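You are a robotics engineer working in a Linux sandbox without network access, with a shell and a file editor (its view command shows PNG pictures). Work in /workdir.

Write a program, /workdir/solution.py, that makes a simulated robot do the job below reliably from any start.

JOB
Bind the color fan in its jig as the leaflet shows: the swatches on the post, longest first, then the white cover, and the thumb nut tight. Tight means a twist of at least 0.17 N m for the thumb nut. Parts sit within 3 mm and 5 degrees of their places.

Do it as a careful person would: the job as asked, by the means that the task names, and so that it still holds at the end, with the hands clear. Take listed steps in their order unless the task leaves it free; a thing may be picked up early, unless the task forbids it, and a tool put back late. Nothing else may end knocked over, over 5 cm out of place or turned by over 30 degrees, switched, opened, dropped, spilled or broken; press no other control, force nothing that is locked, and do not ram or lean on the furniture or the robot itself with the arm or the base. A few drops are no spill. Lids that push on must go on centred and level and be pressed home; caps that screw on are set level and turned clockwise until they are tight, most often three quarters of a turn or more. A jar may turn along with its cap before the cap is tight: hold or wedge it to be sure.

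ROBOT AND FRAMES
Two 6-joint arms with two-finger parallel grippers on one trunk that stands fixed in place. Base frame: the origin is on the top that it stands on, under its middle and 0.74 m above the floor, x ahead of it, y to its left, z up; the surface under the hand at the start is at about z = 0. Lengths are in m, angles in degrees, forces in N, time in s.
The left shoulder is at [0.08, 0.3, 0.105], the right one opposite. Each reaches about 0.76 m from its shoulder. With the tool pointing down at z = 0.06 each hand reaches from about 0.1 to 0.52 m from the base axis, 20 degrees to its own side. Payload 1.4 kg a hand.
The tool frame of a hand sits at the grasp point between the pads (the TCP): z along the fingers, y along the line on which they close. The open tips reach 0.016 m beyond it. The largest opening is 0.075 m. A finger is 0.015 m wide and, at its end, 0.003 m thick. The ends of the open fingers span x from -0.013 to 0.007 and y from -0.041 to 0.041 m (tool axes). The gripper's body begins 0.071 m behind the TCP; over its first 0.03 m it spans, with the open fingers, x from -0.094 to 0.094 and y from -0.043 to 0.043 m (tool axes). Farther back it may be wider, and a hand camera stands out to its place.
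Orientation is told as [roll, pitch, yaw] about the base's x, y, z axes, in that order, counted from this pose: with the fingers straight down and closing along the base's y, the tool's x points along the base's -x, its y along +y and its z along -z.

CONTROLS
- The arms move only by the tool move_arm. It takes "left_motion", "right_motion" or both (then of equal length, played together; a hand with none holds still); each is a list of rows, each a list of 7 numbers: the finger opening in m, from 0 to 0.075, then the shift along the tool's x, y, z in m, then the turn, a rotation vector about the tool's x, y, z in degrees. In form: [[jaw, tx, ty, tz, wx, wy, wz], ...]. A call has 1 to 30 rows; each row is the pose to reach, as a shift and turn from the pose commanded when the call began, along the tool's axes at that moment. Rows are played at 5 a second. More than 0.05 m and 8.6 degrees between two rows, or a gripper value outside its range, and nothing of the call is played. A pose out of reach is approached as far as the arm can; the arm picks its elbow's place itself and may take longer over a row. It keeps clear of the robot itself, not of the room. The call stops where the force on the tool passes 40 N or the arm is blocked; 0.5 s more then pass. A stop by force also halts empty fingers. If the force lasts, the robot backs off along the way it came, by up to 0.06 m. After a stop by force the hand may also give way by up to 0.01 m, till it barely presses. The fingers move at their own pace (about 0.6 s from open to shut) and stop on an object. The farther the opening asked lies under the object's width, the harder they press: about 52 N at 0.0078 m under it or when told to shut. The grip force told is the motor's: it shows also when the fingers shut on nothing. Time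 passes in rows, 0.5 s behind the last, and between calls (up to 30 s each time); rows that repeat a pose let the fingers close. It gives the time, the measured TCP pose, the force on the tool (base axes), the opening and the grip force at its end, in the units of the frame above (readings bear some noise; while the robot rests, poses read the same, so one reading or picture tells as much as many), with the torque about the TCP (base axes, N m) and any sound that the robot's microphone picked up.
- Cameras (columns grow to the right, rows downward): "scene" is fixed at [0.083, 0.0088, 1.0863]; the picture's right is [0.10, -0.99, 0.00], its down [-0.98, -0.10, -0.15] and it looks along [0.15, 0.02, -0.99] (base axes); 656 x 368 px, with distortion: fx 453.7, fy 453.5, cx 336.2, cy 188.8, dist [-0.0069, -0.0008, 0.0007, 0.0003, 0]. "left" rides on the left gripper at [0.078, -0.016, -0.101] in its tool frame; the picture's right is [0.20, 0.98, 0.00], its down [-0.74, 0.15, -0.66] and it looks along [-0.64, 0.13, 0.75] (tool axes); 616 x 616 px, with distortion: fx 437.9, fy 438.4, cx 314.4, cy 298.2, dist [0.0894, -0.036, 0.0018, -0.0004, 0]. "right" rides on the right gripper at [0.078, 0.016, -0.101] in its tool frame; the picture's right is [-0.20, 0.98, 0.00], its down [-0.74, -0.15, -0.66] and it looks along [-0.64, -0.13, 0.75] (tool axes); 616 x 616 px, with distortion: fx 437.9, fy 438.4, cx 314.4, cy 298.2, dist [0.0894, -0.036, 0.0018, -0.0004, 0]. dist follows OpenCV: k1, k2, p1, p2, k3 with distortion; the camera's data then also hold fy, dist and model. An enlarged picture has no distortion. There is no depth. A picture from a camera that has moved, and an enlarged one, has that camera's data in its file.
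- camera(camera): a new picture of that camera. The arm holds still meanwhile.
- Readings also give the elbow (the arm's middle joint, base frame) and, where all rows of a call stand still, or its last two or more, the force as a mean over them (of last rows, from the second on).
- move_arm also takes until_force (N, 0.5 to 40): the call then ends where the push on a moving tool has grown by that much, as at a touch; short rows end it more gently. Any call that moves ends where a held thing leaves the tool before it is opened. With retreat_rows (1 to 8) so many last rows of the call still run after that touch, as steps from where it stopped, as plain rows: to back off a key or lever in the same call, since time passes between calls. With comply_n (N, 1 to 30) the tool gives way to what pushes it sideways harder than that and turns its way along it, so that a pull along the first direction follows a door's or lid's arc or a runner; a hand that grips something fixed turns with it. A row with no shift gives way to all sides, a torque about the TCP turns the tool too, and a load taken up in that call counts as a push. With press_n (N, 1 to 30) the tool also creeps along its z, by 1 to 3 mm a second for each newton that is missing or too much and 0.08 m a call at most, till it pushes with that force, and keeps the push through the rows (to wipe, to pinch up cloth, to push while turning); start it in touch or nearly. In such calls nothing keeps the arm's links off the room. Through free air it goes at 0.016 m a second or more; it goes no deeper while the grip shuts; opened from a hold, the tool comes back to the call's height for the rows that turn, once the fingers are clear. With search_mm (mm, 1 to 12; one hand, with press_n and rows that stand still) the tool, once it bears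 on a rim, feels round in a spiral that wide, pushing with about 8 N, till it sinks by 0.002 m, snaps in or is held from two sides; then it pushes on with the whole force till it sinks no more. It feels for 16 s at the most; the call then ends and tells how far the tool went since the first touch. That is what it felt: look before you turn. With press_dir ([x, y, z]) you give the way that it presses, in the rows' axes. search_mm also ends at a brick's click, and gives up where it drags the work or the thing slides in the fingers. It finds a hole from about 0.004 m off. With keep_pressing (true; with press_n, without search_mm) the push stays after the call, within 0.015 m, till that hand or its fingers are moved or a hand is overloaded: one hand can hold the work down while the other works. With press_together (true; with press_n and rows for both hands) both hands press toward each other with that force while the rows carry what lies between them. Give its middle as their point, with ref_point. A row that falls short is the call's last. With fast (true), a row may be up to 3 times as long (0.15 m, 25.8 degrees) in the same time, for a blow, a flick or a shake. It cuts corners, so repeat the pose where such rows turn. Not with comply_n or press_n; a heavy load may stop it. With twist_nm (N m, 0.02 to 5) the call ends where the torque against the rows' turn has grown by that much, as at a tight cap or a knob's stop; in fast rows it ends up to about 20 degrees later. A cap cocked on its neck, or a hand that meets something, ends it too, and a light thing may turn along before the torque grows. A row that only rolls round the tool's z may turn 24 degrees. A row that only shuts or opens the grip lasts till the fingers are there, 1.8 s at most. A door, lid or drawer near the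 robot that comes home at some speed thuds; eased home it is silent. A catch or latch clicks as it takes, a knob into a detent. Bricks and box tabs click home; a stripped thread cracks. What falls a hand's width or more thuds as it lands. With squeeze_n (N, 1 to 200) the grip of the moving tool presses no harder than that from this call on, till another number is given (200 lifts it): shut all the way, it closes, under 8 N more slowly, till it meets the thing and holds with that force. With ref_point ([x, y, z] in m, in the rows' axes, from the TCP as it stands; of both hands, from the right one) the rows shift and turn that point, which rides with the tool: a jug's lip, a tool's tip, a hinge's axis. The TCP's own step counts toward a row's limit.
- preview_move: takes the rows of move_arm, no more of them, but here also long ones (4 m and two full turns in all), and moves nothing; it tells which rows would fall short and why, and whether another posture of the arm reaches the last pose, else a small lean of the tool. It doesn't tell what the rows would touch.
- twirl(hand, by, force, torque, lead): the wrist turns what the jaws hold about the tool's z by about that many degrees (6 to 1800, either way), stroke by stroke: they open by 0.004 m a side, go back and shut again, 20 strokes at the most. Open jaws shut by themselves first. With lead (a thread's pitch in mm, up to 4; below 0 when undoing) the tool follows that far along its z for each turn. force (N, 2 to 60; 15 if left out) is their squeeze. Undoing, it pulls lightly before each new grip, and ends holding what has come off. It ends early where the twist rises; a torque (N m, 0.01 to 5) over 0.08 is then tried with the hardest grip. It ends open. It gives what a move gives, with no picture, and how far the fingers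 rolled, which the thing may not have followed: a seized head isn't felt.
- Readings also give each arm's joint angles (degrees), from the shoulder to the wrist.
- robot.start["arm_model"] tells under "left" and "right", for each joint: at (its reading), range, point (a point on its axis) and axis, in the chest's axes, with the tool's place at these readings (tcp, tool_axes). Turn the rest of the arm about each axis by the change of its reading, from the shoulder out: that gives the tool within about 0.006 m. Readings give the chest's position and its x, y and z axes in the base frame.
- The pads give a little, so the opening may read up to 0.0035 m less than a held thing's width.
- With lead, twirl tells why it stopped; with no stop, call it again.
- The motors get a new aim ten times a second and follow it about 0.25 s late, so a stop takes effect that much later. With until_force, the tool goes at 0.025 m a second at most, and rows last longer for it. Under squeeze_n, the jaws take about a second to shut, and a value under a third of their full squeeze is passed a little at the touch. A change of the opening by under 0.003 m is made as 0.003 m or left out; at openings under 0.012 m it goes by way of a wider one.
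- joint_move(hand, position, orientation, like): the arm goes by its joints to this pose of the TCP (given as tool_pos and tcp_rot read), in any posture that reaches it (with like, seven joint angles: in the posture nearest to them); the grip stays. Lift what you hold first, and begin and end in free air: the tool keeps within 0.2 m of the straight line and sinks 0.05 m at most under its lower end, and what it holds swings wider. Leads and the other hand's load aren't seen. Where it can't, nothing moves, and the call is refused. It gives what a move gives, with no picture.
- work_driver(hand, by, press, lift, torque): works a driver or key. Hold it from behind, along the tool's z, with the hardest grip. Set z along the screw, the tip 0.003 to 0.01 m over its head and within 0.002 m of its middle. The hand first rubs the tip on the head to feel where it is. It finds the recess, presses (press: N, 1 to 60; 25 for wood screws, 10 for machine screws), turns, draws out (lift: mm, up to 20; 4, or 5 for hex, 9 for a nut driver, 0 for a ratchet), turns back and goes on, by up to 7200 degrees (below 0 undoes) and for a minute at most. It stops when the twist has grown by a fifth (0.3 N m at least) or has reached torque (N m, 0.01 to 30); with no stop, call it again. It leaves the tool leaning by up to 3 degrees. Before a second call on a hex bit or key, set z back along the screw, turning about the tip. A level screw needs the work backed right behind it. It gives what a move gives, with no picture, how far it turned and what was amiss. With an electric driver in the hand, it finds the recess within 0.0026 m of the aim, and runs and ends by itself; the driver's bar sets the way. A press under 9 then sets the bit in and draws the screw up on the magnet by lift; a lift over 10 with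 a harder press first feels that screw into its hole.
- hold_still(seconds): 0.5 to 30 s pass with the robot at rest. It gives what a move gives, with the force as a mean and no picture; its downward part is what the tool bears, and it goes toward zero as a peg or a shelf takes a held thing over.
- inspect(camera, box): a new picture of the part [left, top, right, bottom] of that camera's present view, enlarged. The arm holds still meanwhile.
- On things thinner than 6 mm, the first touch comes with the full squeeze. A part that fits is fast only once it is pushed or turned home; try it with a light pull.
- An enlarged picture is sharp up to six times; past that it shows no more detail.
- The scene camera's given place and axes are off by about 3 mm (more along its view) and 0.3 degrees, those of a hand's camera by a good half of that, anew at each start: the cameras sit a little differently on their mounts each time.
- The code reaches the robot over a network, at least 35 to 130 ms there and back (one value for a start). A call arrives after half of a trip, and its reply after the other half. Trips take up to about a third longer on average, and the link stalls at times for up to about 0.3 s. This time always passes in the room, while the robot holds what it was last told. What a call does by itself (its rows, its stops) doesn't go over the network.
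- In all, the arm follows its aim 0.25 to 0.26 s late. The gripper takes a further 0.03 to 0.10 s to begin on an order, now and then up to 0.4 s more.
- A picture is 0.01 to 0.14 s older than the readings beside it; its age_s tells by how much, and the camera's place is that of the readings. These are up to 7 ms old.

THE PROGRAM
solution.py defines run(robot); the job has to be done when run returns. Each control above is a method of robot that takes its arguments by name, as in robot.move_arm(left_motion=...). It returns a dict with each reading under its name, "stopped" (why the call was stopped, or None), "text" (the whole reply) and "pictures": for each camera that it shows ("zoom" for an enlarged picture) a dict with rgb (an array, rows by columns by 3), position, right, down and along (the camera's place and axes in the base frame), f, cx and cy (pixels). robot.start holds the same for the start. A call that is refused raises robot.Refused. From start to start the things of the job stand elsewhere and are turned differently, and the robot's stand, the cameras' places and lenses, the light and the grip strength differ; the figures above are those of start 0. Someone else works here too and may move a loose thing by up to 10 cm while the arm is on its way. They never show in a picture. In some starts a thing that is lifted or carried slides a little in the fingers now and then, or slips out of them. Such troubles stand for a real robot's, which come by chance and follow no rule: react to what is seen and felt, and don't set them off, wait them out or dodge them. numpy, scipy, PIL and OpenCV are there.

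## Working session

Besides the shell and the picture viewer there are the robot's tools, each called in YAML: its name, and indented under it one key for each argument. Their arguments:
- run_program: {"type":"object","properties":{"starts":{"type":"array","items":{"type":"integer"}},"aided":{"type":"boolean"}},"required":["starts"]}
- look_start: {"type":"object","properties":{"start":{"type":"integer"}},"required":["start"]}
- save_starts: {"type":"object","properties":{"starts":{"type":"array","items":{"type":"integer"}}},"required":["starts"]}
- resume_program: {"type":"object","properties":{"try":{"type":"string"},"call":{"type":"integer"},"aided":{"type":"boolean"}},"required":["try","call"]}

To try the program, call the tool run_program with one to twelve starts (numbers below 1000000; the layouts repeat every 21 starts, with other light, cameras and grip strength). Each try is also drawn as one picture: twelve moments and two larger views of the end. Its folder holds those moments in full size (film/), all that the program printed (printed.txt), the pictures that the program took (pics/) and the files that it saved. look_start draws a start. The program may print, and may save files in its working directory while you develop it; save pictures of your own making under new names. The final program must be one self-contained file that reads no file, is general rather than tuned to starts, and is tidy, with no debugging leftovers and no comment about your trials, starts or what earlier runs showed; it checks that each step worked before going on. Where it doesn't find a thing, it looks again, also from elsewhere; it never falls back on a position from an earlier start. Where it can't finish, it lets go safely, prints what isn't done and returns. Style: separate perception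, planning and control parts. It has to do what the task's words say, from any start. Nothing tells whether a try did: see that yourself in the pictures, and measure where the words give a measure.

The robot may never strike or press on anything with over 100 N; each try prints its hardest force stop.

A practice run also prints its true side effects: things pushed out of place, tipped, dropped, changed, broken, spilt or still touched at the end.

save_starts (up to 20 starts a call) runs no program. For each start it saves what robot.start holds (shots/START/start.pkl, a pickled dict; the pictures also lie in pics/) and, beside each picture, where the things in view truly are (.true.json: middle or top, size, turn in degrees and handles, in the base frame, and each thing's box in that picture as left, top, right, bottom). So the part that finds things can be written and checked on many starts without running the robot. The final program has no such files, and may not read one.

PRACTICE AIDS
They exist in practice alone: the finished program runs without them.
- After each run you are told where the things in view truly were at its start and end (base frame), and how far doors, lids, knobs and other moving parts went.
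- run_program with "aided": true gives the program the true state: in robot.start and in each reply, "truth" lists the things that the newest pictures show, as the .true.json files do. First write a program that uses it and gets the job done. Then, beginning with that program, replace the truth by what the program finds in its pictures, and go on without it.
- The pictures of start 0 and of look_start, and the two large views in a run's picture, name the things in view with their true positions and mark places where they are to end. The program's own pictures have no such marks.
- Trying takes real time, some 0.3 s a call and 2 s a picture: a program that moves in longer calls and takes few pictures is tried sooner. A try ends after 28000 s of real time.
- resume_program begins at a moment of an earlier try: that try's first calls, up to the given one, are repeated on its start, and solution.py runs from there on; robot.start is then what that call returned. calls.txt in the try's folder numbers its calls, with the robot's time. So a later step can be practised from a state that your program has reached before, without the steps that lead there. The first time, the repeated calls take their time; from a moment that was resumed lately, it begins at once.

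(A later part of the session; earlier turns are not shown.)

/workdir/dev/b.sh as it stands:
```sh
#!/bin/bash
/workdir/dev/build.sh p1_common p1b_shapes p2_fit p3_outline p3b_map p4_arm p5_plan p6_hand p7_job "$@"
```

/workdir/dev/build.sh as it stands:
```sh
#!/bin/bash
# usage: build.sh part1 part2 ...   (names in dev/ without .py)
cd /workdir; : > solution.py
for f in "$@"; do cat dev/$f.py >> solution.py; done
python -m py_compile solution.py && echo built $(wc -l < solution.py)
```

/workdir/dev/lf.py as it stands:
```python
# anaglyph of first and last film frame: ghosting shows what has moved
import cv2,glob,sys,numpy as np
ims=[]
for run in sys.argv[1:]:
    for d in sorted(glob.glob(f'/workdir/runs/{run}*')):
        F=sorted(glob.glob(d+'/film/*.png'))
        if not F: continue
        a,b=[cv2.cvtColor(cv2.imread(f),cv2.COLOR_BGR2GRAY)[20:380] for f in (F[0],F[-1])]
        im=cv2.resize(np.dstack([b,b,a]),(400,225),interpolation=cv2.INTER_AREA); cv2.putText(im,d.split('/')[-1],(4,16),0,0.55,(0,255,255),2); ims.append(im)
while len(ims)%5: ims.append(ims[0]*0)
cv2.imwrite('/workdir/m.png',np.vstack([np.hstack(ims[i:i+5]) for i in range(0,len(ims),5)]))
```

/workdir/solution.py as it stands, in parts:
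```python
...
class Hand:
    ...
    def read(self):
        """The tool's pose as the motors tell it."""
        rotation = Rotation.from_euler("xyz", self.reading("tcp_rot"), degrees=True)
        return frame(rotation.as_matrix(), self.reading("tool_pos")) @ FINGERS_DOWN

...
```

run_program:
  starts: [271,274,275,276,277,279,280,281,282,285,286,287]

```text
start 271: the program ran to its end; ended at 552 s after 375 calls; force stops 0; side effects: none; picture: runs/054_start271/film.png
truly, at the start (base frame, m): red swatch middle [0.342, -0.428, 0.014], turned -71.0 degrees; orange swatch middle [0.311, 0.122, 0.014], turned -96.0 degrees; yellow swatch middle [0.176, 0.136, 0.014], turned -96.0 degrees; green swatch middle [0.406, -0.406, 0.014], turned -71.0 degrees; blue swatch middle [0.244, 0.129, 0.014], turned -96.0 degrees; fan front cover middle [0.277, -0.449, 0.014], turned -71.0 degrees; thumb nut middle [0.25, -0.157, 0.008], turned -53.0 degrees; drying rest middle [0.342, -0.428, 0.006], turned -71.0 degrees; fan back cover middle [0.318, -0.15, 0.028], turned -90.0 degrees; drying rest middle [0.244, 0.129, 0.006], turned -96.0 degrees; fan leaflet middle [0.589, -0.076, 0.133], turned -76.0 degrees
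truly, at the end (base frame, m): red swatch middle [0.318, -0.143, 0.016], turned -90.0 degrees; orange swatch middle [0.318, -0.136, 0.02], turned -90.0 degrees; yellow swatch middle [0.318, -0.129, 0.024], turned -90.0 degrees; green swatch middle [0.318, -0.122, 0.028], turned -90.0 degrees; blue swatch middle [0.318, -0.115, 0.032], turned -90.0 degrees; fan front cover middle [0.318, -0.108, 0.036], turned -90.0 degrees; thumb nut middle [0.318, -0.075, 0.045], turned 51.0 degrees; drying rest middle [0.342, -0.428, 0.006], turned -71.0 degrees; drying rest middle [0.244, 0.129, 0.006], turned -96.0 degrees
 SEATED True thumb nut [  0.14   0.35  -0.27 |  0.31 -0.07 -0.11] p122 0.93 br 18/18 ho 20/24 si 60/63 t=542
The fan is bound and its nut is tight.
real time 855

start 274: the program ran to its end; ended at 780 s after 558 calls; force stops 0; side effects: none; picture: runs/054_start274/film.png
truly, at the start (base frame, m): red swatch middle [0.301, -0.375, 0.014], turned -92.0 degrees; orange swatch middle [0.438, 0.213, 0.014], turned -60.0 degrees; yellow swatch middle [0.321, 0.144, 0.014], turned -60.0 degrees; green swatch middle [0.369, -0.377, 0.014], turned -92.0 degrees; blue swatch middle [0.38, 0.178, 0.014], turned -60.0 degrees; fan front cover middle [0.233, -0.373, 0.014], turned -92.0 degrees; thumb nut middle [0.132, -0.003, 0.008], turned -165.0 degrees; drying rest middle [0.38, 0.178, 0.006], turned -60.0 degrees; drying rest middle [0.301, -0.375, 0.006], turned -92.0 degrees; fan leaflet middle [0.585, -0.186, 0.133], turned -103.0 degrees; fan back cover middle [0.318, -0.1, 0.028], turned -90.0 degrees
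truly, at the end (base frame, m): red swatch middle [0.318, -0.093, 0.016], turned -91.0 degrees; orange swatch middle [0.318, -0.086, 0.02], turned -90.0 degrees; yellow swatch middle [0.318, -0.079, 0.024], turned -90.0 degrees; green swatch middle [0.318, -0.072, 0.028], turned -90.0 degrees; blue swatch middle [0.318, -0.065, 0.032], turned -90.0 degrees; fan front cover middle [0.318, -0.058, 0.036], turned -90.0 degrees; thumb nut middle [0.318, -0.025, 0.045], turned -51.0 degrees; drying rest middle [0.301, -0.375, 0.006], turned -92.0 degrees
 SEATED True thumb nut [  0.03   0.52  -0.42 | -0.09 -0.05  0.06] p179 0.93 br 18/18 ho 18/24 si 62/63 t=772
The fan is bound and its nut is tight.
real time 1258

start 275: the program ran to its end; ended at 556 s after 392 calls; force stops 0; side effects: none; picture: runs/054_start275/film.png
truly, at the start (base frame, m): red swatch middle [0.224, -0.334, 0.014], turned -111.0 degrees; orange swatch middle [0.313, 0.153, 0.014], turned -94.0 degrees; yellow swatch middle [0.178, 0.162, 0.014], turned -94.0 degrees; green swatch middle [0.288, -0.358, 0.014], turned -111.0 degrees; blue swatch middle [0.245, 0.158, 0.014], turned -94.0 degrees; fan front cover middle [0.161, -0.31, 0.014], turned -111.0 degrees; thumb nut middle [0.459, -0.017, 0.008], turned 5.0 degrees; drying rest middle [0.224, -0.334, 0.006], turned -111.0 degrees; drying rest middle [0.245, 0.158, 0.006], turned -94.0 degrees; fan back cover middle [0.318, -0.1, 0.028], turned -90.0 degrees; fan leaflet middle [0.616, -0.053, 0.133], turned -98.0 degrees
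truly, at the end (base frame, m): red swatch middle [0.318, -0.093, 0.016], turned -91.0 degrees; orange swatch middle [0.318, -0.086, 0.02], turned -91.0 degrees; yellow swatch middle [0.318, -0.079, 0.024], turned -90.0 degrees; green swatch middle [0.318, -0.072, 0.028], turned -90.0 degrees; blue swatch middle [0.318, -0.065, 0.032], turned -90.0 degrees; fan front cover middle [0.318, -0.058, 0.036], turned -90.0 degrees; thumb nut middle [0.318, -0.025, 0.045], turned -176.0 degrees; drying rest middle [0.224, -0.334, 0.006], turned -111.0 degrees; drying rest middle [0.245, 0.158, 0.006], turned -94.0 degrees
 SEATED True thumb nut [ -0.17  -0.28  -1.29 |  0.35 -0.42 -0.07] p123 0.87 br 18/18 ho 14/24 si 59/63 t=546
The fan is bound and its nut is tight.
real time 917

start 276: the program ran to its end; ended at 594 s after 402 calls; force stops 0; side effects: none; picture: runs/054_start276/film.png
truly, at the start (base frame, m): red swatch middle [0.368, -0.379, 0.014], turned -115.0 degrees; orange swatch middle [0.288, 0.171, 0.014], turned -82.0 degrees; yellow swatch middle [0.153, 0.152, 0.014], turned -82.0 degrees; green swatch middle [0.43, -0.408, 0.014], turned -115.0 degrees; blue swatch middle [0.221, 0.162, 0.014], turned -82.0 degrees; fan front cover middle [0.307, -0.35, 0.014], turned -115.0 degrees; thumb nut middle [0.117, -0.472, 0.008], turned -3.0 degrees; drying rest middle [0.368, -0.379, 0.006], turned -115.0 degrees; drying rest middle [0.221, 0.162, 0.006], turned -82.0 degrees; fan back cover middle [0.268, -0.1, 0.028], turned -90.0 degrees; fan leaflet middle [0.548, 0.012, 0.133], turned -77.0 degrees
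truly, at the end (base frame, m): red swatch middle [0.268, -0.094, 0.016], turned -90.0 degrees; orange swatch middle [0.268, -0.086, 0.02], turned -90.0 degrees; yellow swatch middle [0.268, -0.079, 0.024], turned -90.0 degrees; green swatch middle [0.268, -0.072, 0.028], turned -90.0 degrees; blue swatch middle [0.268, -0.065, 0.032], turned -90.0 degrees; fan front cover middle [0.268, -0.058, 0.036], turned -90.0 degrees; thumb nut middle [0.268, -0.025, 0.045], turned -165.0 degrees; drying rest middle [0.368, -0.379, 0.006], turned -115.0 degrees; drying rest middle [0.221, 0.162, 0.006], turned -82.0 degrees
 SEATED True thumb nut [ -0.12   0.35  -0.70 |  0.05 -0.27 -0.03] p125 0.93 br 18/18 ho 20/24 si 60/63 t=584
The fan is bound and its nut is tight.
real time 967

start 277: the program ran to its end; ended at 570 s after 380 calls; force stops 0; side effects: none; picture: runs/054_start277/film.png
truly, at the start (base frame, m): red swatch middle [0.296, -0.379, 0.014], turned -92.0 degrees; orange swatch middle [0.219, 0.166, 0.014], turned -60.0 degrees; yellow swatch middle [0.101, 0.099, 0.014], turned -60.0 degrees; green swatch middle [0.364, -0.382, 0.014], turned -92.0 degrees; blue swatch middle [0.16, 0.132, 0.014], turned -60.0 degrees; fan front cover middle [0.228, -0.377, 0.014], turned -92.0 degrees; thumb nut middle [0.115, -0.146, 0.008], turned -82.0 degrees; drying rest middle [0.296, -0.379, 0.006], turned -92.0 degrees; fan back cover middle [0.268, -0.1, 0.028], turned -90.0 degrees; fan leaflet middle [0.562, -0.035, 0.133], turned -103.0 degrees; drying rest middle [0.16, 0.132, 0.006], turned -60.0 degrees
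truly, at the end (base frame, m): red swatch middle [0.268, -0.093, 0.016], turned -90.0 degrees; orange swatch middle [0.268, -0.086, 0.02], turned -90.0 degrees; yellow swatch middle [0.268, -0.079, 0.024], turned -90.0 degrees; green swatch middle [0.268, -0.072, 0.028], turned -90.0 degrees; blue swatch middle [0.268, -0.065, 0.032], turned -90.0 degrees; fan front cover middle [0.268, -0.058, 0.036], turned -90.0 degrees; thumb nut middle [0.268, -0.025, 0.045], turned 2.0 degrees; drying rest middle [0.296, -0.379, 0.006], turned -92.0 degrees; drying rest middle [0.16, 0.132, 0.006], turned -60.0 degrees
 SEATED True thumb nut [ -0.30   0.11  -1.25 | -0.07 -0.50  0.02] p114 0.87 br 18/18 ho 15/24 si 58/63 t=560
The fan is bound and its nut is tight.
real time 973

start 279: the program ran to its end; ended at 669 s after 454 calls; force stops 0; side effects: none; picture: runs/054_start279/film.png
truly, at the start (base frame, m): red swatch middle [0.271, -0.443, 0.014], turned -93.0 degrees; orange swatch middle [0.298, 0.129, 0.014], turned -79.0 degrees; yellow swatch middle [0.165, 0.103, 0.014], turned -79.0 degrees; green swatch middle [0.339, -0.447, 0.014], turned -93.0 degrees; blue swatch middle [0.232, 0.116, 0.014], turned -79.0 degrees; fan front cover middle [0.203, -0.44, 0.014], turned -93.0 degrees; thumb nut middle [0.168, -0.145, 0.008], turned -26.0 degrees; drying rest middle [0.271, -0.443, 0.006], turned -93.0 degrees; drying rest middle [0.232, 0.116, 0.006], turned -79.0 degrees; fan back cover middle [0.318, -0.15, 0.028], turned -90.0 degrees
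truly, at the end (base frame, m): red swatch middle [0.317, -0.143, 0.016], turned -90.0 degrees; orange swatch middle [0.318, -0.137, 0.02], turned -90.0 degrees; yellow swatch middle [0.318, -0.13, 0.024], turned -90.0 degrees; green swatch middle [0.318, -0.123, 0.028], turned -90.0 degrees; blue swatch middle [0.317, -0.116, 0.032], turned -90.0 degrees; fan front cover middle [0.317, -0.108, 0.036], turned -89.0 degrees; thumb nut middle [0.318, -0.075, 0.045], turned -1.0 degrees; drying rest middle [0.271, -0.443, 0.006], turned -93.0 degrees; fan back cover middle [0.318, -0.15, 0.028], turned -90.0 degrees; drying rest middle [0.232, 0.116, 0.006], turned -79.0 degrees
 SEATED True thumb nut [ -0.03  -0.71  -1.38 |  0.15 -0.52  0.06] p145 0.93 br 19/19 ho 19/24 si 61/63 t=659
The fan is bound and its nut is tight.
real time 1065

start 280: the program ran to its end; ended at 598 s after 393 calls; force stops 0; side effects: none; picture: runs/054_start280/film.png
truly, at the start (base frame, m): red swatch middle [0.371, -0.387, 0.014], turned -115.0 degrees; orange swatch middle [0.374, 0.151, 0.014], turned -115.0 degrees; yellow swatch middle [0.25, 0.208, 0.014], turned -115.0 degrees; green swatch middle [0.433, -0.416, 0.014], turned -115.0 degrees; blue swatch middle [0.312, 0.18, 0.014], turned -115.0 degrees; fan front cover middle [0.31, -0.358, 0.014], turned -115.0 degrees; thumb nut middle [0.236, 0.029, 0.008], turned 109.0 degrees; drying rest middle [0.371, -0.387, 0.006], turned -115.0 degrees; drying rest middle [0.312, 0.18, 0.006], turned -115.0 degrees; fan back cover middle [0.318, -0.1, 0.028], turned -90.0 degrees; fan leaflet middle [0.574, -0.023, 0.133], turned -80.0 degrees
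truly, at the end (base frame, m): red swatch middle [0.318, -0.092, 0.016], turned -90.0 degrees; orange swatch middle [0.318, -0.086, 0.02], turned -90.0 degrees; yellow swatch middle [0.318, -0.078, 0.024], turned -90.0 degrees; green swatch middle [0.318, -0.071, 0.028], turned -90.0 degrees; blue swatch middle [0.318, -0.065, 0.032], turned -90.0 degrees; fan front cover middle [0.318, -0.057, 0.036], turned -90.0 degrees; thumb nut middle [0.318, -0.025, 0.045], turned 100.0 degrees; drying rest middle [0.371, -0.387, 0.006], turned -115.0 degrees; drying rest middle [0.312, 0.18, 0.006], turned -115.0 degrees
 SEATED True thumb nut [ -0.47   0.51  -0.36 | -0.14 -0.11 -0.09] p115 0.94 br 18/18 ho 20/24 si 61/63 t=588
The fan is bound and its nut is tight.
real time 963

start 281: the program ran to its end; ended at 582 s after 380 calls; force stops 0; side effects: none; picture: runs/054_start281/film.png
truly, at the start (base frame, m): red swatch middle [0.224, -0.377, 0.014], turned -109.0 degrees; orange swatch middle [0.402, 0.151, 0.014], turned -70.0 degrees; yellow swatch middle [0.274, 0.105, 0.014], turned -70.0 degrees; green swatch middle [0.289, -0.399, 0.014], turned -109.0 degrees; blue swatch middle [0.338, 0.128, 0.014], turned -70.0 degrees; fan front cover middle [0.16, -0.355, 0.014], turned -109.0 degrees; thumb nut middle [0.392, -0.018, 0.008], turned -120.0 degrees; drying rest middle [0.224, -0.377, 0.006], turned -109.0 degrees; drying rest middle [0.338, 0.128, 0.006], turned -70.0 degrees; fan back cover middle [0.318, -0.15, 0.028], turned -90.0 degrees
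truly, at the end (base frame, m): red swatch middle [0.318, -0.143, 0.016], turned -90.0 degrees; orange swatch middle [0.318, -0.136, 0.02], turned -90.0 degrees; yellow swatch middle [0.318, -0.129, 0.024], turned -90.0 degrees; green swatch middle [0.318, -0.122, 0.028], turned -90.0 degrees; blue swatch middle [0.318, -0.115, 0.032], turned -90.0 degrees; fan front cover middle [0.318, -0.108, 0.036], turned -90.0 degrees; thumb nut middle [0.318, -0.075, 0.045], turned 25.0 degrees; drying rest middle [0.224, -0.377, 0.006], turned -109.0 degrees; fan back cover middle [0.318, -0.15, 0.028], turned -90.0 degrees
 SEATED True thumb nut [ -0.05   0.06  -1.02 |  0.34 -0.35  0.19] p117 0.94 br 18/18 ho 21/24 si 60/63 t=573
The fan is bound and its nut is tight.
real time 957

start 282: the program ran to its end; ended at 630 s after 423 calls; force stops 0; side effects: none; picture: runs/054_start282/film.png
truly, at the start (base frame, m): red swatch middle [0.521, -0.362, 0.014], turned -60.0 degrees; orange swatch middle [0.236, 0.081, 0.014], turned -50.0 degrees; yellow swatch middle [0.131, -0.005, 0.014], turned -50.0 degrees; green swatch middle [0.58, -0.328, 0.014], turned -60.0 degrees; blue swatch middle [0.184, 0.038, 0.014], turned -50.0 degrees; fan front cover middle [0.462, -0.396, 0.014], turned -60.0 degrees; thumb nut middle [0.333, -0.008, 0.008], turned 31.0 degrees; fan back cover middle [0.402, -0.164, 0.028], turned -45.0 degrees; drying rest middle [0.521, -0.362, 0.006], turned -60.0 degrees; fan leaflet middle [0.587, 0.049, 0.133], turned -39.0 degrees; drying rest middle [0.184, 0.038, 0.006], turned -50.0 degrees
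truly, at the end (base frame, m): red swatch middle [0.397, -0.159, 0.016], turned -45.0 degrees; orange swatch middle [0.392, -0.154, 0.02], turned -45.0 degrees; yellow swatch middle [0.387, -0.149, 0.024], turned -45.0 degrees; green swatch middle [0.382, -0.144, 0.028], turned -45.0 degrees; blue swatch middle [0.377, -0.139, 0.032], turned -45.0 degrees; fan front cover middle [0.372, -0.134, 0.036], turned -45.0 degrees; thumb nut middle [0.349, -0.111, 0.045], turned -31.0 degrees
 SEATED True thumb nut [ -0.12   0.19  -0.80 |  0.18 -0.51 -0.17] p131 0.94 br 18/18 ho 23/24 si 58/63 t=620
The fan is bound and its nut is tight.
real time 1055

start 285: the program ran to its end; ended at 574 s after 391 calls; force stops 0; side effects: none; picture: runs/054_start285/film.png
truly, at the start (base frame, m): red swatch middle [0.247, -0.358, 0.014], turned -81.0 degrees; orange swatch middle [0.324, 0.136, 0.014], turned -82.0 degrees; yellow swatch middle [0.189, 0.117, 0.014], turned -82.0 degrees; green swatch middle [0.314, -0.348, 0.014], turned -81.0 degrees; blue swatch middle [0.256, 0.127, 0.014], turned -82.0 degrees; fan front cover middle [0.18, -0.368, 0.014], turned -81.0 degrees; thumb nut middle [0.386, 0.018, 0.008], turned -57.0 degrees; drying rest middle [0.247, -0.358, 0.006], turned -81.0 degrees; fan leaflet middle [0.563, -0.118, 0.133], turned -89.0 degrees; drying rest middle [0.256, 0.127, 0.006], turned -82.0 degrees; fan back cover middle [0.268, -0.1, 0.028], turned -90.0 degrees
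truly, at the end (base frame, m): red swatch middle [0.268, -0.094, 0.016], turned -91.0 degrees; orange swatch middle [0.268, -0.086, 0.02], turned -90.0 degrees; yellow swatch middle [0.268, -0.079, 0.024], turned -90.0 degrees; green swatch middle [0.268, -0.072, 0.028], turned -91.0 degrees; blue swatch middle [0.268, -0.065, 0.032], turned -90.0 degrees; fan front cover middle [0.268, -0.058, 0.036], turned -90.0 degrees; thumb nut middle [0.268, -0.025, 0.045], turned -105.0 degrees; drying rest middle [0.247, -0.358, 0.006], turned -81.0 degrees; drying rest middle [0.256, 0.127, 0.006], turned -82.0 degrees
 SEATED True thumb nut [ -0.02   0.28  -0.38 | -0.05 -0.31 -0.16] p114 0.94 br 18/18 ho 21/24 si 60/63 t=566
The fan is bound and its nut is tight.
real time 915

start 286: the program ran to its end; ended at 608 s after 406 calls; force stops 0; side effects: none; picture: runs/054_start286/film.png
truly, at the start (base frame, m): red swatch middle [0.337, -0.355, 0.014], turned -103.0 degrees; orange swatch middle [0.344, 0.159, 0.014], turned -99.0 degrees; yellow swatch middle [0.209, 0.179, 0.014], turned -99.0 degrees; green swatch middle [0.404, -0.37, 0.014], turned -103.0 degrees; blue swatch middle [0.277, 0.169, 0.014], turned -99.0 degrees; fan front cover middle [0.271, -0.34, 0.014], turned -103.0 degrees; thumb nut middle [0.423, -0.241, 0.008], turned -114.0 degrees; drying rest middle [0.337, -0.355, 0.006], turned -103.0 degrees; drying rest middle [0.277, 0.169, 0.006], turned -99.0 degrees; fan back cover middle [0.318, -0.1, 0.028], turned -90.0 degrees; fan leaflet middle [0.602, -0.148, 0.133], turned -77.0 degrees
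truly, at the end (base frame, m): red swatch middle [0.318, -0.093, 0.016], turned -90.0 degrees; orange swatch middle [0.318, -0.086, 0.02], turned -90.0 degrees; yellow swatch middle [0.318, -0.079, 0.024], turned -90.0 degrees; green swatch middle [0.318, -0.072, 0.028], turned -90.0 degrees; blue swatch middle [0.318, -0.065, 0.032], turned -90.0 degrees; fan front cover middle [0.318, -0.059, 0.036], turned -90.0 degrees; thumb nut middle [0.318, -0.025, 0.045], turned -5.0 degrees; drying rest middle [0.338, -0.355, 0.006], turned -103.0 degrees; drying rest middle [0.277, 0.169, 0.006], turned -99.0 degrees; fan back cover middle [0.318, -0.1, 0.028], turned -90.0 degrees
 SEATED True thumb nut [  0.12   0.22  -0.66 | -0.20 -0.47 -0.09] p121 0.94 br 18/18 ho 21/24 si 60/63 t=598
The fan is bound and its nut is tight.
real time 1033

start 287: the program ran to its end; ended at 553 s after 374 calls; force stops 0; side effects: none; picture: runs/054_start287/film.png
truly, at the start (base frame, m): red swatch middle [0.349, -0.381, 0.014], turned -108.0 degrees; orange swatch middle [0.414, 0.091, 0.014], turned -120.0 degrees; yellow swatch middle [0.297, 0.159, 0.014], turned -120.0 degrees; green swatch middle [0.413, -0.402, 0.014], turned -108.0 degrees; blue swatch middle [0.355, 0.125, 0.014], turned -120.0 degrees; fan front cover middle [0.284, -0.36, 0.014], turned -108.0 degrees; thumb nut middle [0.165, -0.204, 0.008], turned -27.0 degrees; drying rest middle [0.349, -0.381, 0.006], turned -108.0 degrees; drying rest middle [0.355, 0.125, 0.006], turned -120.0 degrees; fan back cover middle [0.318, -0.1, 0.028], turned -90.0 degrees; fan leaflet middle [0.608, -0.126, 0.133], turned -93.0 degrees
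truly, at the end (base frame, m): red swatch middle [0.318, -0.093, 0.016], turned -90.0 degrees; orange swatch middle [0.318, -0.086, 0.02], turned -90.0 degrees; yellow swatch middle [0.318, -0.079, 0.024], turned -90.0 degrees; green swatch middle [0.318, -0.072, 0.028], turned -90.0 degrees; blue swatch middle [0.318, -0.065, 0.032], turned -90.0 degrees; fan front cover middle [0.318, -0.058, 0.036], turned -90.0 degrees; thumb nut middle [0.318, -0.025, 0.045], turned -36.0 degrees; drying rest middle [0.349, -0.381, 0.006], turned -108.0 degrees
 SEATED True thumb nut [ -0.34   0.03  -0.80 |  0.07 -0.45  0.18] p117 0.92 br 18/18 ho 21/24 si 58/63 t=543
The fan is bound and its nut is tight.
real time 877
```

```bash
cd /workdir; mkdir -p dev/bak54; cp dev/p*_*.py dev/bak54/; for d in runs/054_*; do echo "== $d $(grep STRAIN $d/log.txt | awk '{print $3}' | tr '\n' ' ')"; grep -E "^Trouble|SHOVED|Giving" $d/log.txt | cut -c1-90; done;  python dev/lf.py 054; grep -ilE "crack" runs/054_*/calls.log
```

```text
== runs/054_start271 0.34 
Trouble: the orange swatch does not go over the post.
== runs/054_start274 0.22 0.34 
== runs/054_start275 0.33 
== runs/054_start276 0.34 
Trouble: the yellow swatch is not seen on its seat.
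== runs/054_start277 0.35 
Trouble: the yellow swatch lies badly in the fingers.
== runs/054_start279 0.32 0.21 0.35 
Trouble: the thumb nut is not where it was a moment ago.
== runs/054_start280 0.30 0.22 0.29 0.33 
== runs/054_start281 0.34 
Trouble: the white cover has to be taken in another way.
== runs/054_start282 0.37 
Trouble: the blue swatch is not seen on its seat.
Trouble: the thumb nut is not where it was a moment ago.
== runs/054_start285 0.42 
== runs/054_start286 0.37 
Trouble: the blue swatch has to be taken in another way.
== runs/054_start287 0.26 0.39 
Trouble: the thumb nut has to be taken in another way.
```

View /workdir/m.png

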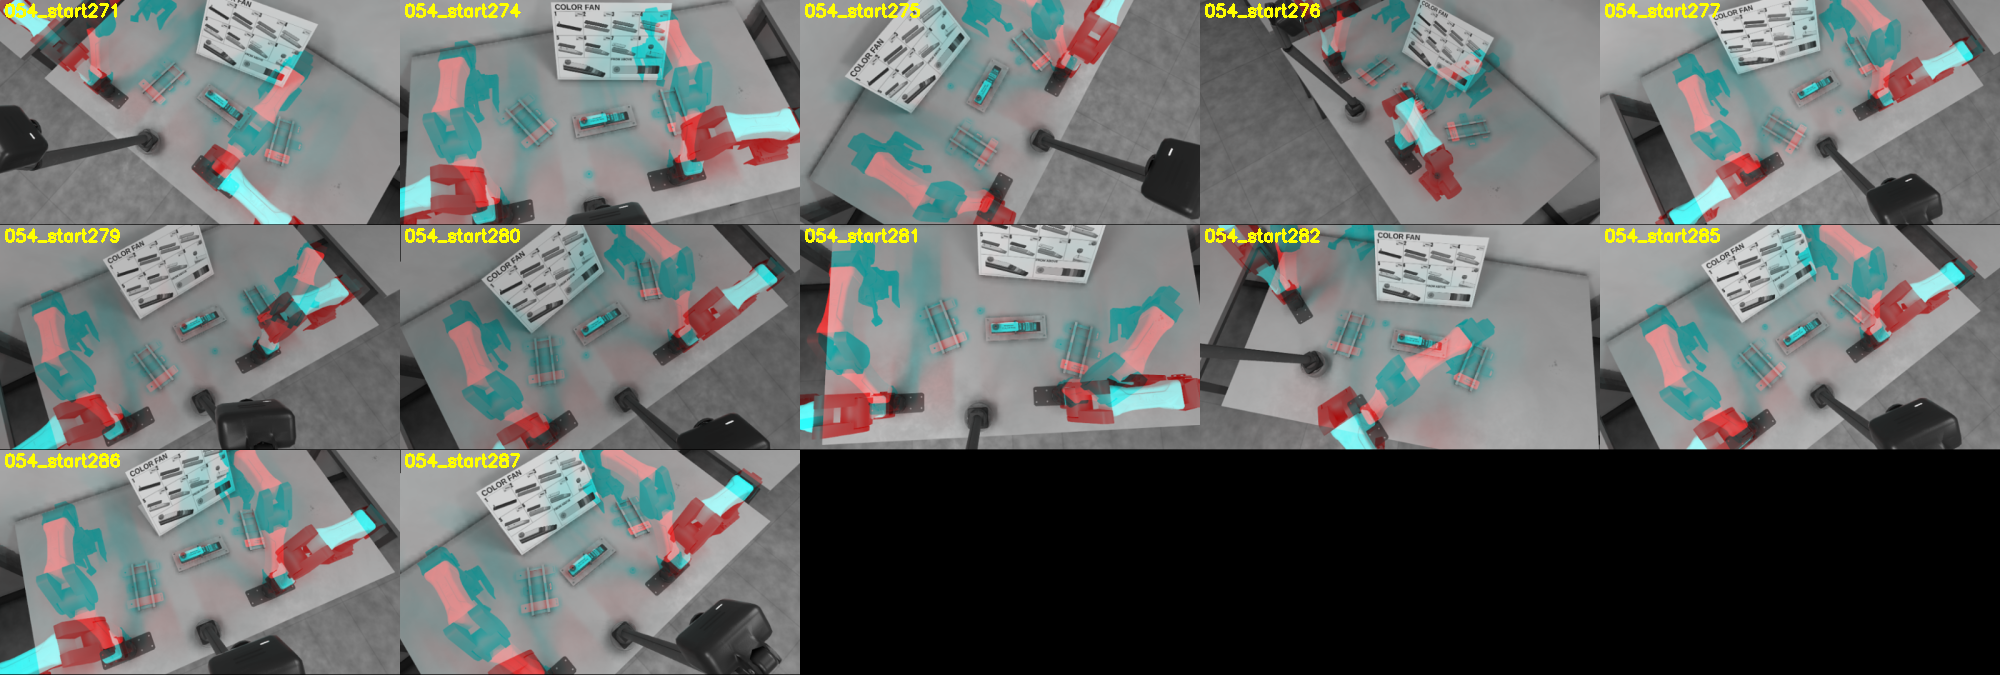

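```bash
cd /workdir; dev/b.sh; grep -nE "open\(|pickle|imwrite|truth|/workdir|import (os|sys|time)|print\(" solution.py; grep -niE "trial|earlier|debug|todo|run [0-9]|start [0-9]" solution.py; python -m pyflakes solution.py 2>&1 | head; python - <<'E'
import ast,re
src=open('/workdir/solution.py').read(); t=ast.parse(src)
names=[n.name for n in ast.walk(t) if isinstance(n,(ast.FunctionDef,ast.ClassDef))]
names+=[x.id for n in t.body if isinstance(n,ast.Assign) for tt in n.targets for x in ast.walk(tt) if isinstance(x,ast.Name)]
print('unused:',[n for n in set(names) if len(re.findall(r'\b'+n+r'\b',src))<2 and not n.startswith('__')])
E
awk 'length>120' solution.py | wc -l; md5sum solution.py; cp solution.py dev/final_055.py
```

```text
built 2228
2202:                print(f"Trouble: {trouble}.")
2224:        print(f"Giving up: {impasse}.")
2228:    print(f"Not done: {', '.join(missing)}." if missing else "The fan is bound and its nut is tight.")
928:        """Take in pictures of the scene camera; where they overlap, the earlier ones count."""
python3.13: No module named pyflakes
unused: ['run']
0
73947b4abea5ce54110a7c5d851e6805  solution.py
```

run_program:
  starts: [20,41,300,304,305,310,311,312,318,320,324,328]

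```text
start 20: the program ran to its end; ended at 624 s after 412 calls; force stops 0; side effects: none; picture: runs/055_start20/film.png
truly, at the start (base frame, m): red swatch middle [0.255, -0.393, 0.014], turned -76.0 degrees; orange swatch middle [0.352, 0.069, 0.014], turned -79.0 degrees; yellow swatch middle [0.218, 0.044, 0.014], turned -79.0 degrees; green swatch middle [0.321, -0.377, 0.014], turned -76.0 degrees; blue swatch middle [0.285, 0.057, 0.014], turned -79.0 degrees; fan front cover middle [0.189, -0.41, 0.014], turned -76.0 degrees; thumb nut middle [0.203, -0.235, 0.008], turned 51.0 degrees; drying rest middle [0.255, -0.393, 0.006], turned -76.0 degrees; drying rest middle [0.285, 0.057, 0.006], turned -79.0 degrees
truly, at the end (base frame, m): red swatch middle [0.318, -0.144, 0.016], turned -90.0 degrees; orange swatch middle [0.318, -0.137, 0.02], turned -90.0 degrees; yellow swatch middle [0.318, -0.13, 0.024], turned -90.0 degrees; green swatch middle [0.318, -0.122, 0.028], turned -90.0 degrees; blue swatch middle [0.318, -0.115, 0.032], turned -90.0 degrees; fan front cover middle [0.318, -0.108, 0.036], turned -90.0 degrees; thumb nut middle [0.318, -0.075, 0.045], turned 176.0 degrees; drying rest middle [0.255, -0.393, 0.006], turned -76.0 degrees; fan back cover middle [0.318, -0.15, 0.028], turned -90.0 degrees
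The fan is bound and its nut is tight.

start 41: the program ran to its end; ended at 646 s after 406 calls; force stops 0; side effects: none; picture: runs/055_start41/film.png
truly, at the start (base frame, m): red swatch middle [0.255, -0.393, 0.014], turned -76.0 degrees; orange swatch middle [0.352, 0.069, 0.014], turned -79.0 degrees; yellow swatch middle [0.218, 0.044, 0.014], turned -79.0 degrees; green swatch middle [0.321, -0.377, 0.014], turned -76.0 degrees; blue swatch middle [0.285, 0.057, 0.014], turned -79.0 degrees; fan front cover middle [0.189, -0.41, 0.014], turned -76.0 degrees; thumb nut middle [0.203, -0.235, 0.008], turned 51.0 degrees; drying rest middle [0.255, -0.393, 0.006], turned -76.0 degrees; drying rest middle [0.285, 0.057, 0.006], turned -79.0 degrees
truly, at the end (base frame, m): red swatch middle [0.318, -0.144, 0.016], turned -90.0 degrees; orange swatch middle [0.318, -0.137, 0.02], turned -90.0 degrees; yellow swatch middle [0.318, -0.13, 0.024], turned -90.0 degrees; green swatch middle [0.318, -0.123, 0.028], turned -90.0 degrees; blue swatch middle [0.318, -0.116, 0.032], turned -90.0 degrees; fan front cover middle [0.318, -0.108, 0.036], turned -90.0 degrees; thumb nut middle [0.318, -0.075, 0.045], turned 175.0 degrees; drying rest middle [0.255, -0.393, 0.006], turned -76.0 degrees; fan back cover middle [0.318, -0.15, 0.028], turned -90.0 degrees
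The fan is bound and its nut is tight.

start 300: the program ran to its end; ended at 553 s after 372 calls; force stops 0; side effects: none; picture: runs/055_start300/film.png
truly, at the start (base frame, m): red swatch middle [0.271, -0.443, 0.014], turned -93.0 degrees; orange swatch middle [0.298, 0.129, 0.014], turned -79.0 degrees; yellow swatch middle [0.165, 0.103, 0.014], turned -79.0 degrees; green swatch middle [0.339, -0.447, 0.014], turned -93.0 degrees; blue swatch middle [0.232, 0.116, 0.014], turned -79.0 degrees; fan front cover middle [0.203, -0.44, 0.014], turned -93.0 degrees; thumb nut middle [0.168, -0.145, 0.008], turned -26.0 degrees; drying rest middle [0.271, -0.443, 0.006], turned -93.0 degrees; drying rest middle [0.232, 0.116, 0.006], turned -79.0 degrees; fan back cover middle [0.318, -0.15, 0.028], turned -90.0 degrees
truly, at the end (base frame, m): red swatch middle [0.318, -0.143, 0.016], turned -90.0 degrees; orange swatch middle [0.318, -0.136, 0.02], turned -90.0 degrees; yellow swatch middle [0.318, -0.129, 0.024], turned -90.0 degrees; green swatch middle [0.318, -0.122, 0.028], turned -90.0 degrees; blue swatch middle [0.318, -0.115, 0.032], turned -90.0 degrees; fan front cover middle [0.318, -0.108, 0.036], turned -90.0 degrees; thumb nut middle [0.318, -0.075, 0.045], turned 18.0 degrees; drying rest middle [0.271, -0.443, 0.006], turned -93.0 degrees; fan back cover middle [0.318, -0.15, 0.028], turned -90.0 degrees; drying rest middle [0.232, 0.116, 0.006], turned -79.0 degrees
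The fan is bound and its nut is tight.

start 304: the program ran to its end; ended at 979 s after 500 calls; force stops 0; side effects: none; picture: runs/055_start304/film.png
truly, at the start (base frame, m): red swatch middle [0.395, -0.403, 0.014], turned -116.0 degrees; orange swatch middle [0.407, 0.09, 0.014], turned -115.0 degrees; yellow swatch middle [0.284, 0.149, 0.014], turned -115.0 degrees; green swatch middle [0.457, -0.433, 0.014], turned -116.0 degrees; blue swatch middle [0.345, 0.12, 0.014], turned -115.0 degrees; fan front cover middle [0.334, -0.374, 0.014], turned -116.0 degrees; thumb nut middle [0.157, 0.034, 0.008], turned 174.0 degrees; drying rest middle [0.395, -0.403, 0.006], turned -116.0 degrees; fan back cover middle [0.318, -0.15, 0.028], turned -90.0 degrees; drying rest middle [0.345, 0.12, 0.006], turned -115.0 degrees; fan leaflet middle [0.604, -0.069, 0.133], turned -83.0 degrees
truly, at the end (base frame, m): red swatch middle [0.318, -0.143, 0.016], turned -90.0 degrees; orange swatch middle [0.318, -0.136, 0.02], turned -90.0 degrees; yellow swatch middle [0.284, 0.149, 0.014], turned -115.0 degrees; green swatch middle [0.457, -0.433, 0.014], turned -116.0 degrees; blue swatch middle [0.345, 0.12, 0.014], turned -115.0 degrees; fan front cover middle [0.334, -0.374, 0.014], turned -116.0 degrees; thumb nut middle [0.157, 0.034, 0.008], turned 174.0 degrees; drying rest middle [0.395, -0.403, 0.006], turned -116.0 degrees; fan back cover middle [0.318, -0.15, 0.028], turned -90.0 degrees
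Trouble: the orange swatch is not where it was seen.
Trouble: the orange swatch is not where it was seen.
Trouble: the orange swatch has to be taken in another way.
Trouble: the orange swatch is not where it was seen.
Trouble: the yellow swatch is not where it was seen.
Giving up: the yellow swatch is not found within reach.
Not done: yellow swatch, green swatch, blue swatch, white cover, thumb nut.

start 305: the program ran to its end; ended at 595 s after 440 calls; force stops 0; side effects: none; picture: runs/055_start305/film.png
truly, at the start (base frame, m): red swatch middle [0.578, -0.51, 0.014], turned -77.0 degrees; orange swatch middle [0.299, -0.032, 0.014], turned -69.0 degrees; yellow swatch middle [0.172, -0.081, 0.014], turned -69.0 degrees; green swatch middle [0.644, -0.495, 0.014], turned -77.0 degrees; blue swatch middle [0.236, -0.057, 0.014], turned -69.0 degrees; fan front cover middle [0.511, -0.525, 0.014], turned -77.0 degrees; thumb nut middle [0.429, -0.07, 0.008], turned -70.0 degrees; drying rest middle [0.236, -0.057, 0.006], turned -69.0 degrees; drying rest middle [0.578, -0.51, 0.006], turned -77.0 degrees; fan leaflet middle [0.665, -0.05, 0.133], turned -34.0 degrees
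truly, at the end (base frame, m): red swatch middle [0.468, -0.23, 0.016], turned -45.0 degrees; orange swatch middle [0.463, -0.225, 0.02], turned -45.0 degrees; yellow swatch middle [0.457, -0.219, 0.024], turned -45.0 degrees; green swatch middle [0.453, -0.214, 0.028], turned -45.0 degrees; blue swatch middle [0.448, -0.21, 0.032], turned -45.0 degrees; fan front cover middle [0.443, -0.205, 0.036], turned -45.0 degrees; thumb nut middle [0.419, -0.182, 0.045], turned -115.0 degrees
Trouble: the red swatch is not where it was a moment ago.
Trouble: the green swatch is not seen in the fingers.
Trouble: the green swatch has to be taken in another way.
The fan is bound and its nut is tight.

start 310: the program ran to its end; ended at 636 s after 442 calls; force stops 0; side effects: none; picture: runs/055_start310/film.png
truly, at the start (base frame, m): red swatch middle [0.251, -0.411, 0.014], turned -102.0 degrees; orange swatch middle [0.452, 0.134, 0.014], turned -85.0 degrees; yellow swatch middle [0.317, 0.121, 0.014], turned -85.0 degrees; green swatch middle [0.317, -0.425, 0.014], turned -102.0 degrees; blue swatch middle [0.385, 0.128, 0.014], turned -85.0 degrees; fan front cover middle [0.184, -0.396, 0.014], turned -102.0 degrees; thumb nut middle [0.175, -0.147, 0.008], turned -32.0 degrees; drying rest middle [0.251, -0.411, 0.006], turned -102.0 degrees; drying rest middle [0.385, 0.128, 0.006], turned -85.0 degrees; fan back cover middle [0.268, -0.15, 0.028], turned -90.0 degrees; fan leaflet middle [0.496, -0.189, 0.133], turned -94.0 degrees
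truly, at the end (base frame, m): red swatch middle [0.268, -0.144, 0.016], turned -90.0 degrees; orange swatch middle [0.268, -0.136, 0.02], turned -90.0 degrees; yellow swatch middle [0.268, -0.129, 0.024], turned -90.0 degrees; green swatch middle [0.268, -0.122, 0.028], turned -90.0 degrees; blue swatch middle [0.268, -0.115, 0.032], turned -90.0 degrees; fan front cover middle [0.268, -0.108, 0.036], turned -90.0 degrees; thumb nut middle [0.268, -0.075, 0.045], turned 61.0 degrees; drying rest middle [0.251, -0.411, 0.006], turned -102.0 degrees; fan back cover middle [0.268, -0.15, 0.028], turned -90.0 degrees
Trouble: stopped in row 6 (right hand): the held thing left the tool; the commanded pose is now the measured one.
Trouble: the thumb nut is not where it was a moment ago.
Trouble: the thumb nut is not where it was seen.
The fan is bound and its nut is tight.

start 311: the program ran to its end; ended at 665 s after 482 calls; force stops 0; side effects: none; picture: runs/055_start311/film.png
truly, at the start (base frame, m): red swatch middle [0.323, -0.363, 0.014], turned -84.0 degrees; orange swatch middle [0.465, 0.118, 0.014], turned -123.0 degrees; yellow swatch middle [0.35, 0.191, 0.014], turned -123.0 degrees; green swatch middle [0.39, -0.355, 0.014], turned -84.0 degrees; blue swatch middle [0.407, 0.154, 0.014], turned -123.0 degrees; fan front cover middle [0.255, -0.37, 0.014], turned -84.0 degrees; thumb nut middle [0.393, -0.246, 0.008], turned -73.0 degrees; drying rest middle [0.323, -0.363, 0.006], turned -84.0 degrees; drying rest middle [0.407, 0.154, 0.006], turned -123.0 degrees; fan leaflet middle [0.571, -0.214, 0.133], turned -82.0 degrees; fan back cover middle [0.318, -0.1, 0.028], turned -90.0 degrees
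truly, at the end (base frame, m): red swatch middle [0.318, -0.093, 0.016], turned -90.0 degrees; orange swatch middle [0.318, -0.086, 0.02], turned -90.0 degrees; yellow swatch middle [0.318, -0.079, 0.024], turned -90.0 degrees; green swatch middle [0.318, -0.072, 0.028], turned -90.0 degrees; blue swatch middle [0.318, -0.065, 0.032], turned -90.0 degrees; fan front cover middle [0.318, -0.058, 0.036], turned -89.0 degrees; thumb nut middle [0.318, -0.025, 0.045], turned -50.0 degrees; drying rest middle [0.323, -0.363, 0.006], turned -84.0 degrees
Trouble: stopped in row 6 (right hand): the held thing left the tool; the commanded pose is now the measured one.
The fan is bound and its nut is tight.

start 312: the program ran to its end; ended at 593 s after 456 calls; force stops 0; side effects: none; picture: runs/055_start312/film.png
truly, at the start (base frame, m): red swatch middle [0.657, -0.455, 0.014], turned -36.0 degrees; orange swatch middle [0.23, -0.04, 0.014], turned -26.0 degrees; yellow swatch middle [0.169, -0.162, 0.014], turned -26.0 degrees; green swatch middle [0.697, -0.4, 0.014], turned -36.0 degrees; blue swatch middle [0.199, -0.101, 0.014], turned -26.0 degrees; fan front cover middle [0.617, -0.51, 0.014], turned -36.0 degrees; thumb nut middle [0.315, -0.159, 0.008], turned 64.0 degrees; fan leaflet middle [0.662, -0.058, 0.133], turned -59.0 degrees
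truly, at the end (base frame, m): red swatch middle [0.467, -0.23, 0.016], turned -45.0 degrees; orange swatch middle [0.462, -0.225, 0.02], turned -45.0 degrees; yellow swatch middle [0.457, -0.22, 0.024], turned -45.0 degrees; green swatch middle [0.452, -0.215, 0.028], turned -45.0 degrees; blue swatch middle [0.447, -0.21, 0.032], turned -45.0 degrees; fan front cover middle [0.442, -0.205, 0.036], turned -45.0 degrees; thumb nut middle [0.42, -0.181, 0.045], turned 86.0 degrees; drying rest middle [0.201, -0.098, 0.006], turned -27.0 degrees
Trouble: stopped in row 5 (right hand): the held thing left the tool; the commanded pose is now the measured one.
Trouble: stopped in row 4 (right hand): the held thing left the tool; the commanded pose is now the measured one.
Trouble: stopped in row 6 (right hand): the held thing left the tool; the commanded pose is now the measured one.
The fan is bound and its nut is tight.

start 318: the program ran to its end; ended at 523 s after 369 calls; force stops 0; side effects: none; picture: runs/055_start318/film.png
truly, at the start (base frame, m): red swatch middle [0.368, -0.379, 0.014], turned -115.0 degrees; orange swatch middle [0.288, 0.171, 0.014], turned -82.0 degrees; yellow swatch middle [0.153, 0.152, 0.014], turned -82.0 degrees; green swatch middle [0.43, -0.408, 0.014], turned -115.0 degrees; blue swatch middle [0.221, 0.162, 0.014], turned -82.0 degrees; fan front cover middle [0.307, -0.35, 0.014], turned -115.0 degrees; thumb nut middle [0.117, -0.472, 0.008], turned -3.0 degrees; drying rest middle [0.368, -0.379, 0.006], turned -115.0 degrees; drying rest middle [0.221, 0.162, 0.006], turned -82.0 degrees; fan back cover middle [0.268, -0.1, 0.028], turned -90.0 degrees; fan leaflet middle [0.548, 0.012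, 0.133], turned -77.0 degrees
truly, at the end (base frame, m): red swatch middle [0.268, -0.093, 0.016], turned -90.0 degrees; orange swatch middle [0.268, -0.086, 0.02], turned -90.0 degrees; yellow swatch middle [0.268, -0.079, 0.024], turned -90.0 degrees; green swatch middle [0.268, -0.072, 0.028], turned -90.0 degrees; blue swatch middle [0.268, -0.065, 0.032], turned -90.0 degrees; fan front cover middle [0.268, -0.058, 0.036], turned -90.0 degrees; thumb nut middle [0.268, -0.025, 0.045], turned -174.0 degrees; drying rest middle [0.368, -0.379, 0.006], turned -115.0 degrees; drying rest middle [0.221, 0.162, 0.006], turned -82.0 degrees
The fan is bound and its nut is tight.

start 320: the program ran to its end; ended at 4056 s after 1852 calls; force stops 0; side effects: none; picture: runs/055_start320/film.png
truly, at the start (base frame, m): red swatch middle [0.549, -0.39, 0.014], turned -75.0 degrees; orange swatch middle [0.21, 0.087, 0.014], turned -17.0 degrees; yellow swatch middle [0.17, -0.043, 0.014], turned -17.0 degrees; green swatch middle [0.615, -0.372, 0.014], turned -75.0 degrees; blue swatch middle [0.19, 0.022, 0.014], turned -17.0 degrees; fan front cover middle [0.484, -0.407, 0.014], turned -75.0 degrees; thumb nut middle [0.709, -0.21, 0.008], turned 130.0 degrees; fan leaflet middle [0.558, 0.007, 0.133], turned -41.0 degrees; drying rest middle [0.19, 0.022, 0.006], turned -17.0 degrees; drying rest middle [0.549, -0.39, 0.006], turned -75.0 degrees; fan back cover middle [0.402, -0.164, 0.028], turned -45.0 degrees
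truly, at the end (base frame, m): red swatch middle [0.397, -0.159, 0.016], turned -45.0 degrees; orange swatch middle [0.392, -0.154, 0.02], turned -45.0 degrees; yellow swatch middle [0.387, -0.149, 0.024], turned -45.0 degrees; green swatch middle [0.382, -0.144, 0.028], turned -45.0 degrees; blue swatch middle [0.377, -0.138, 0.032], turned -45.0 degrees; fan front cover middle [0.372, -0.134, 0.036], turned -45.0 degrees; thumb nut middle [0.754, -0.253, 0.008], turned 129.0 degrees
Trouble: the jig does not lie as it was seen.
Trouble: there is no clear way for the right arm.
Trouble: the thumb nut is not where it was a moment ago.
Trouble: the thumb nut has to be taken in another way.
Trouble: the thumb nut lies where no hand can take it.
Trouble: the thumb nut has to be taken in another way.
Trouble: the thumb nut lies where no hand can take it.
Trouble: the thumb nut has to be taken in another way.
Trouble: the thumb nut lies where no hand can take it.
Trouble: the thumb nut has to be taken in another way.
Trouble: the thumb nut lies where no hand can take it.
Trouble: the thumb nut is not where it was seen.
Trouble: the thumb nut has to be taken in another way.
Trouble: the thumb nut lies where no hand can take it.
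Trouble: the thumb nut has to be taken in another way.
Trouble: the thumb nut lies where no hand can take it.
Trouble: the thumb nut is not where it was seen.
Trouble: the thumb nut has to be taken in another way.
Trouble: the thumb nut lies where no hand can take it.
Trouble: the thumb nut has to be taken in another way.
Trouble: the thumb nut lies where no hand can take it.
Trouble: the thumb nut has to be taken in another way.
Trouble: the thumb nut lies where no hand can take it.
Trouble: the thumb nut has to be taken in another way.
Trouble: the thumb nut lies where no hand can take it.
Trouble: the thumb nut has to be taken in another way.
Trouble: the thumb nut lies where no hand can take it.
Trouble: the thumb nut has to be taken in another way.
Trouble: the thumb nut lies where no hand can take it.
Trouble: the thumb nut has to be taken in another way.
Trouble: the thumb nut lies where no hand can take it.
Trouble: the thumb nut has to be taken in another way.
Giving up: the thumb nut does not get to its seat.
Not done: thumb nut.

start 324: the program ran to its end; ended at 598 s after 406 calls; force stops 0; side effects: none; picture: runs/055_start324/film.png
truly, at the start (base frame, m): red swatch middle [0.521, -0.362, 0.014], turned -60.0 degrees; orange swatch middle [0.236, 0.081, 0.014], turned -50.0 degrees; yellow swatch middle [0.131, -0.005, 0.014], turned -50.0 degrees; green swatch middle [0.58, -0.328, 0.014], turned -60.0 degrees; blue swatch middle [0.184, 0.038, 0.014], turned -50.0 degrees; fan front cover middle [0.462, -0.396, 0.014], turned -60.0 degrees; thumb nut middle [0.333, -0.008, 0.008], turned 31.0 degrees; fan back cover middle [0.402, -0.164, 0.028], turned -45.0 degrees; drying rest middle [0.521, -0.362, 0.006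], turned -60.0 degrees; fan leaflet middle [0.587, 0.049, 0.133], turned -39.0 degrees; drying rest middle [0.184, 0.038, 0.006], turned -50.0 degrees
truly, at the end (base frame, m): red swatch middle [0.397, -0.16, 0.016], turned -46.0 degrees; orange swatch middle [0.392, -0.155, 0.02], turned -46.0 degrees; yellow swatch middle [0.387, -0.15, 0.024], turned -46.0 degrees; green swatch middle [0.382, -0.145, 0.028], turned -46.0 degrees; blue swatch middle [0.377, -0.14, 0.032], turned -45.0 degrees; fan front cover middle [0.372, -0.135, 0.036], turned -45.0 degrees; thumb nut middle [0.349, -0.111, 0.045], turned 122.0 degrees
The fan is bound and its nut is tight.

start 328: the program ran to its end; ended at 644 s after 418 calls; force stops 0; side effects: none; picture: runs/055_start328/film.png
truly, at the start (base frame, m): red swatch middle [0.337, -0.355, 0.014], turned -103.0 degrees; orange swatch middle [0.344, 0.159, 0.014], turned -99.0 degrees; yellow swatch middle [0.209, 0.179, 0.014], turned -99.0 degrees; green swatch middle [0.404, -0.37, 0.014], turned -103.0 degrees; blue swatch middle [0.277, 0.169, 0.014], turned -99.0 degrees; fan front cover middle [0.271, -0.34, 0.014], turned -103.0 degrees; thumb nut middle [0.423, -0.241, 0.008], turned -114.0 degrees; drying rest middle [0.337, -0.355, 0.006], turned -103.0 degrees; drying rest middle [0.277, 0.169, 0.006], turned -99.0 degrees; fan back cover middle [0.318, -0.1, 0.028], turned -90.0 degrees; fan leaflet middle [0.602, -0.148, 0.133], turned -77.0 degrees
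truly, at the end (base frame, m): red swatch middle [0.318, -0.093, 0.016], turned -90.0 degrees; orange swatch middle [0.318, -0.086, 0.02], turned -90.0 degrees; yellow swatch middle [0.318, -0.079, 0.024], turned -90.0 degrees; green swatch middle [0.318, -0.072, 0.028], turned -89.0 degrees; blue swatch middle [0.318, -0.065, 0.032], turned -89.0 degrees; fan front cover middle [0.318, -0.058, 0.036], turned -89.0 degrees; thumb nut middle [0.318, -0.025, 0.045], turned 158.0 degrees; drying rest middle [0.337, -0.355, 0.006], turned -103.0 degrees; drying rest middle [0.281, 0.168, 0.006], turned -99.0 degrees; fan back cover middle [0.318, -0.1, 0.028], turned -90.0 degrees
Trouble: the yellow swatch has to be taken in another way.
The fan is bound and its nut is tight.
```

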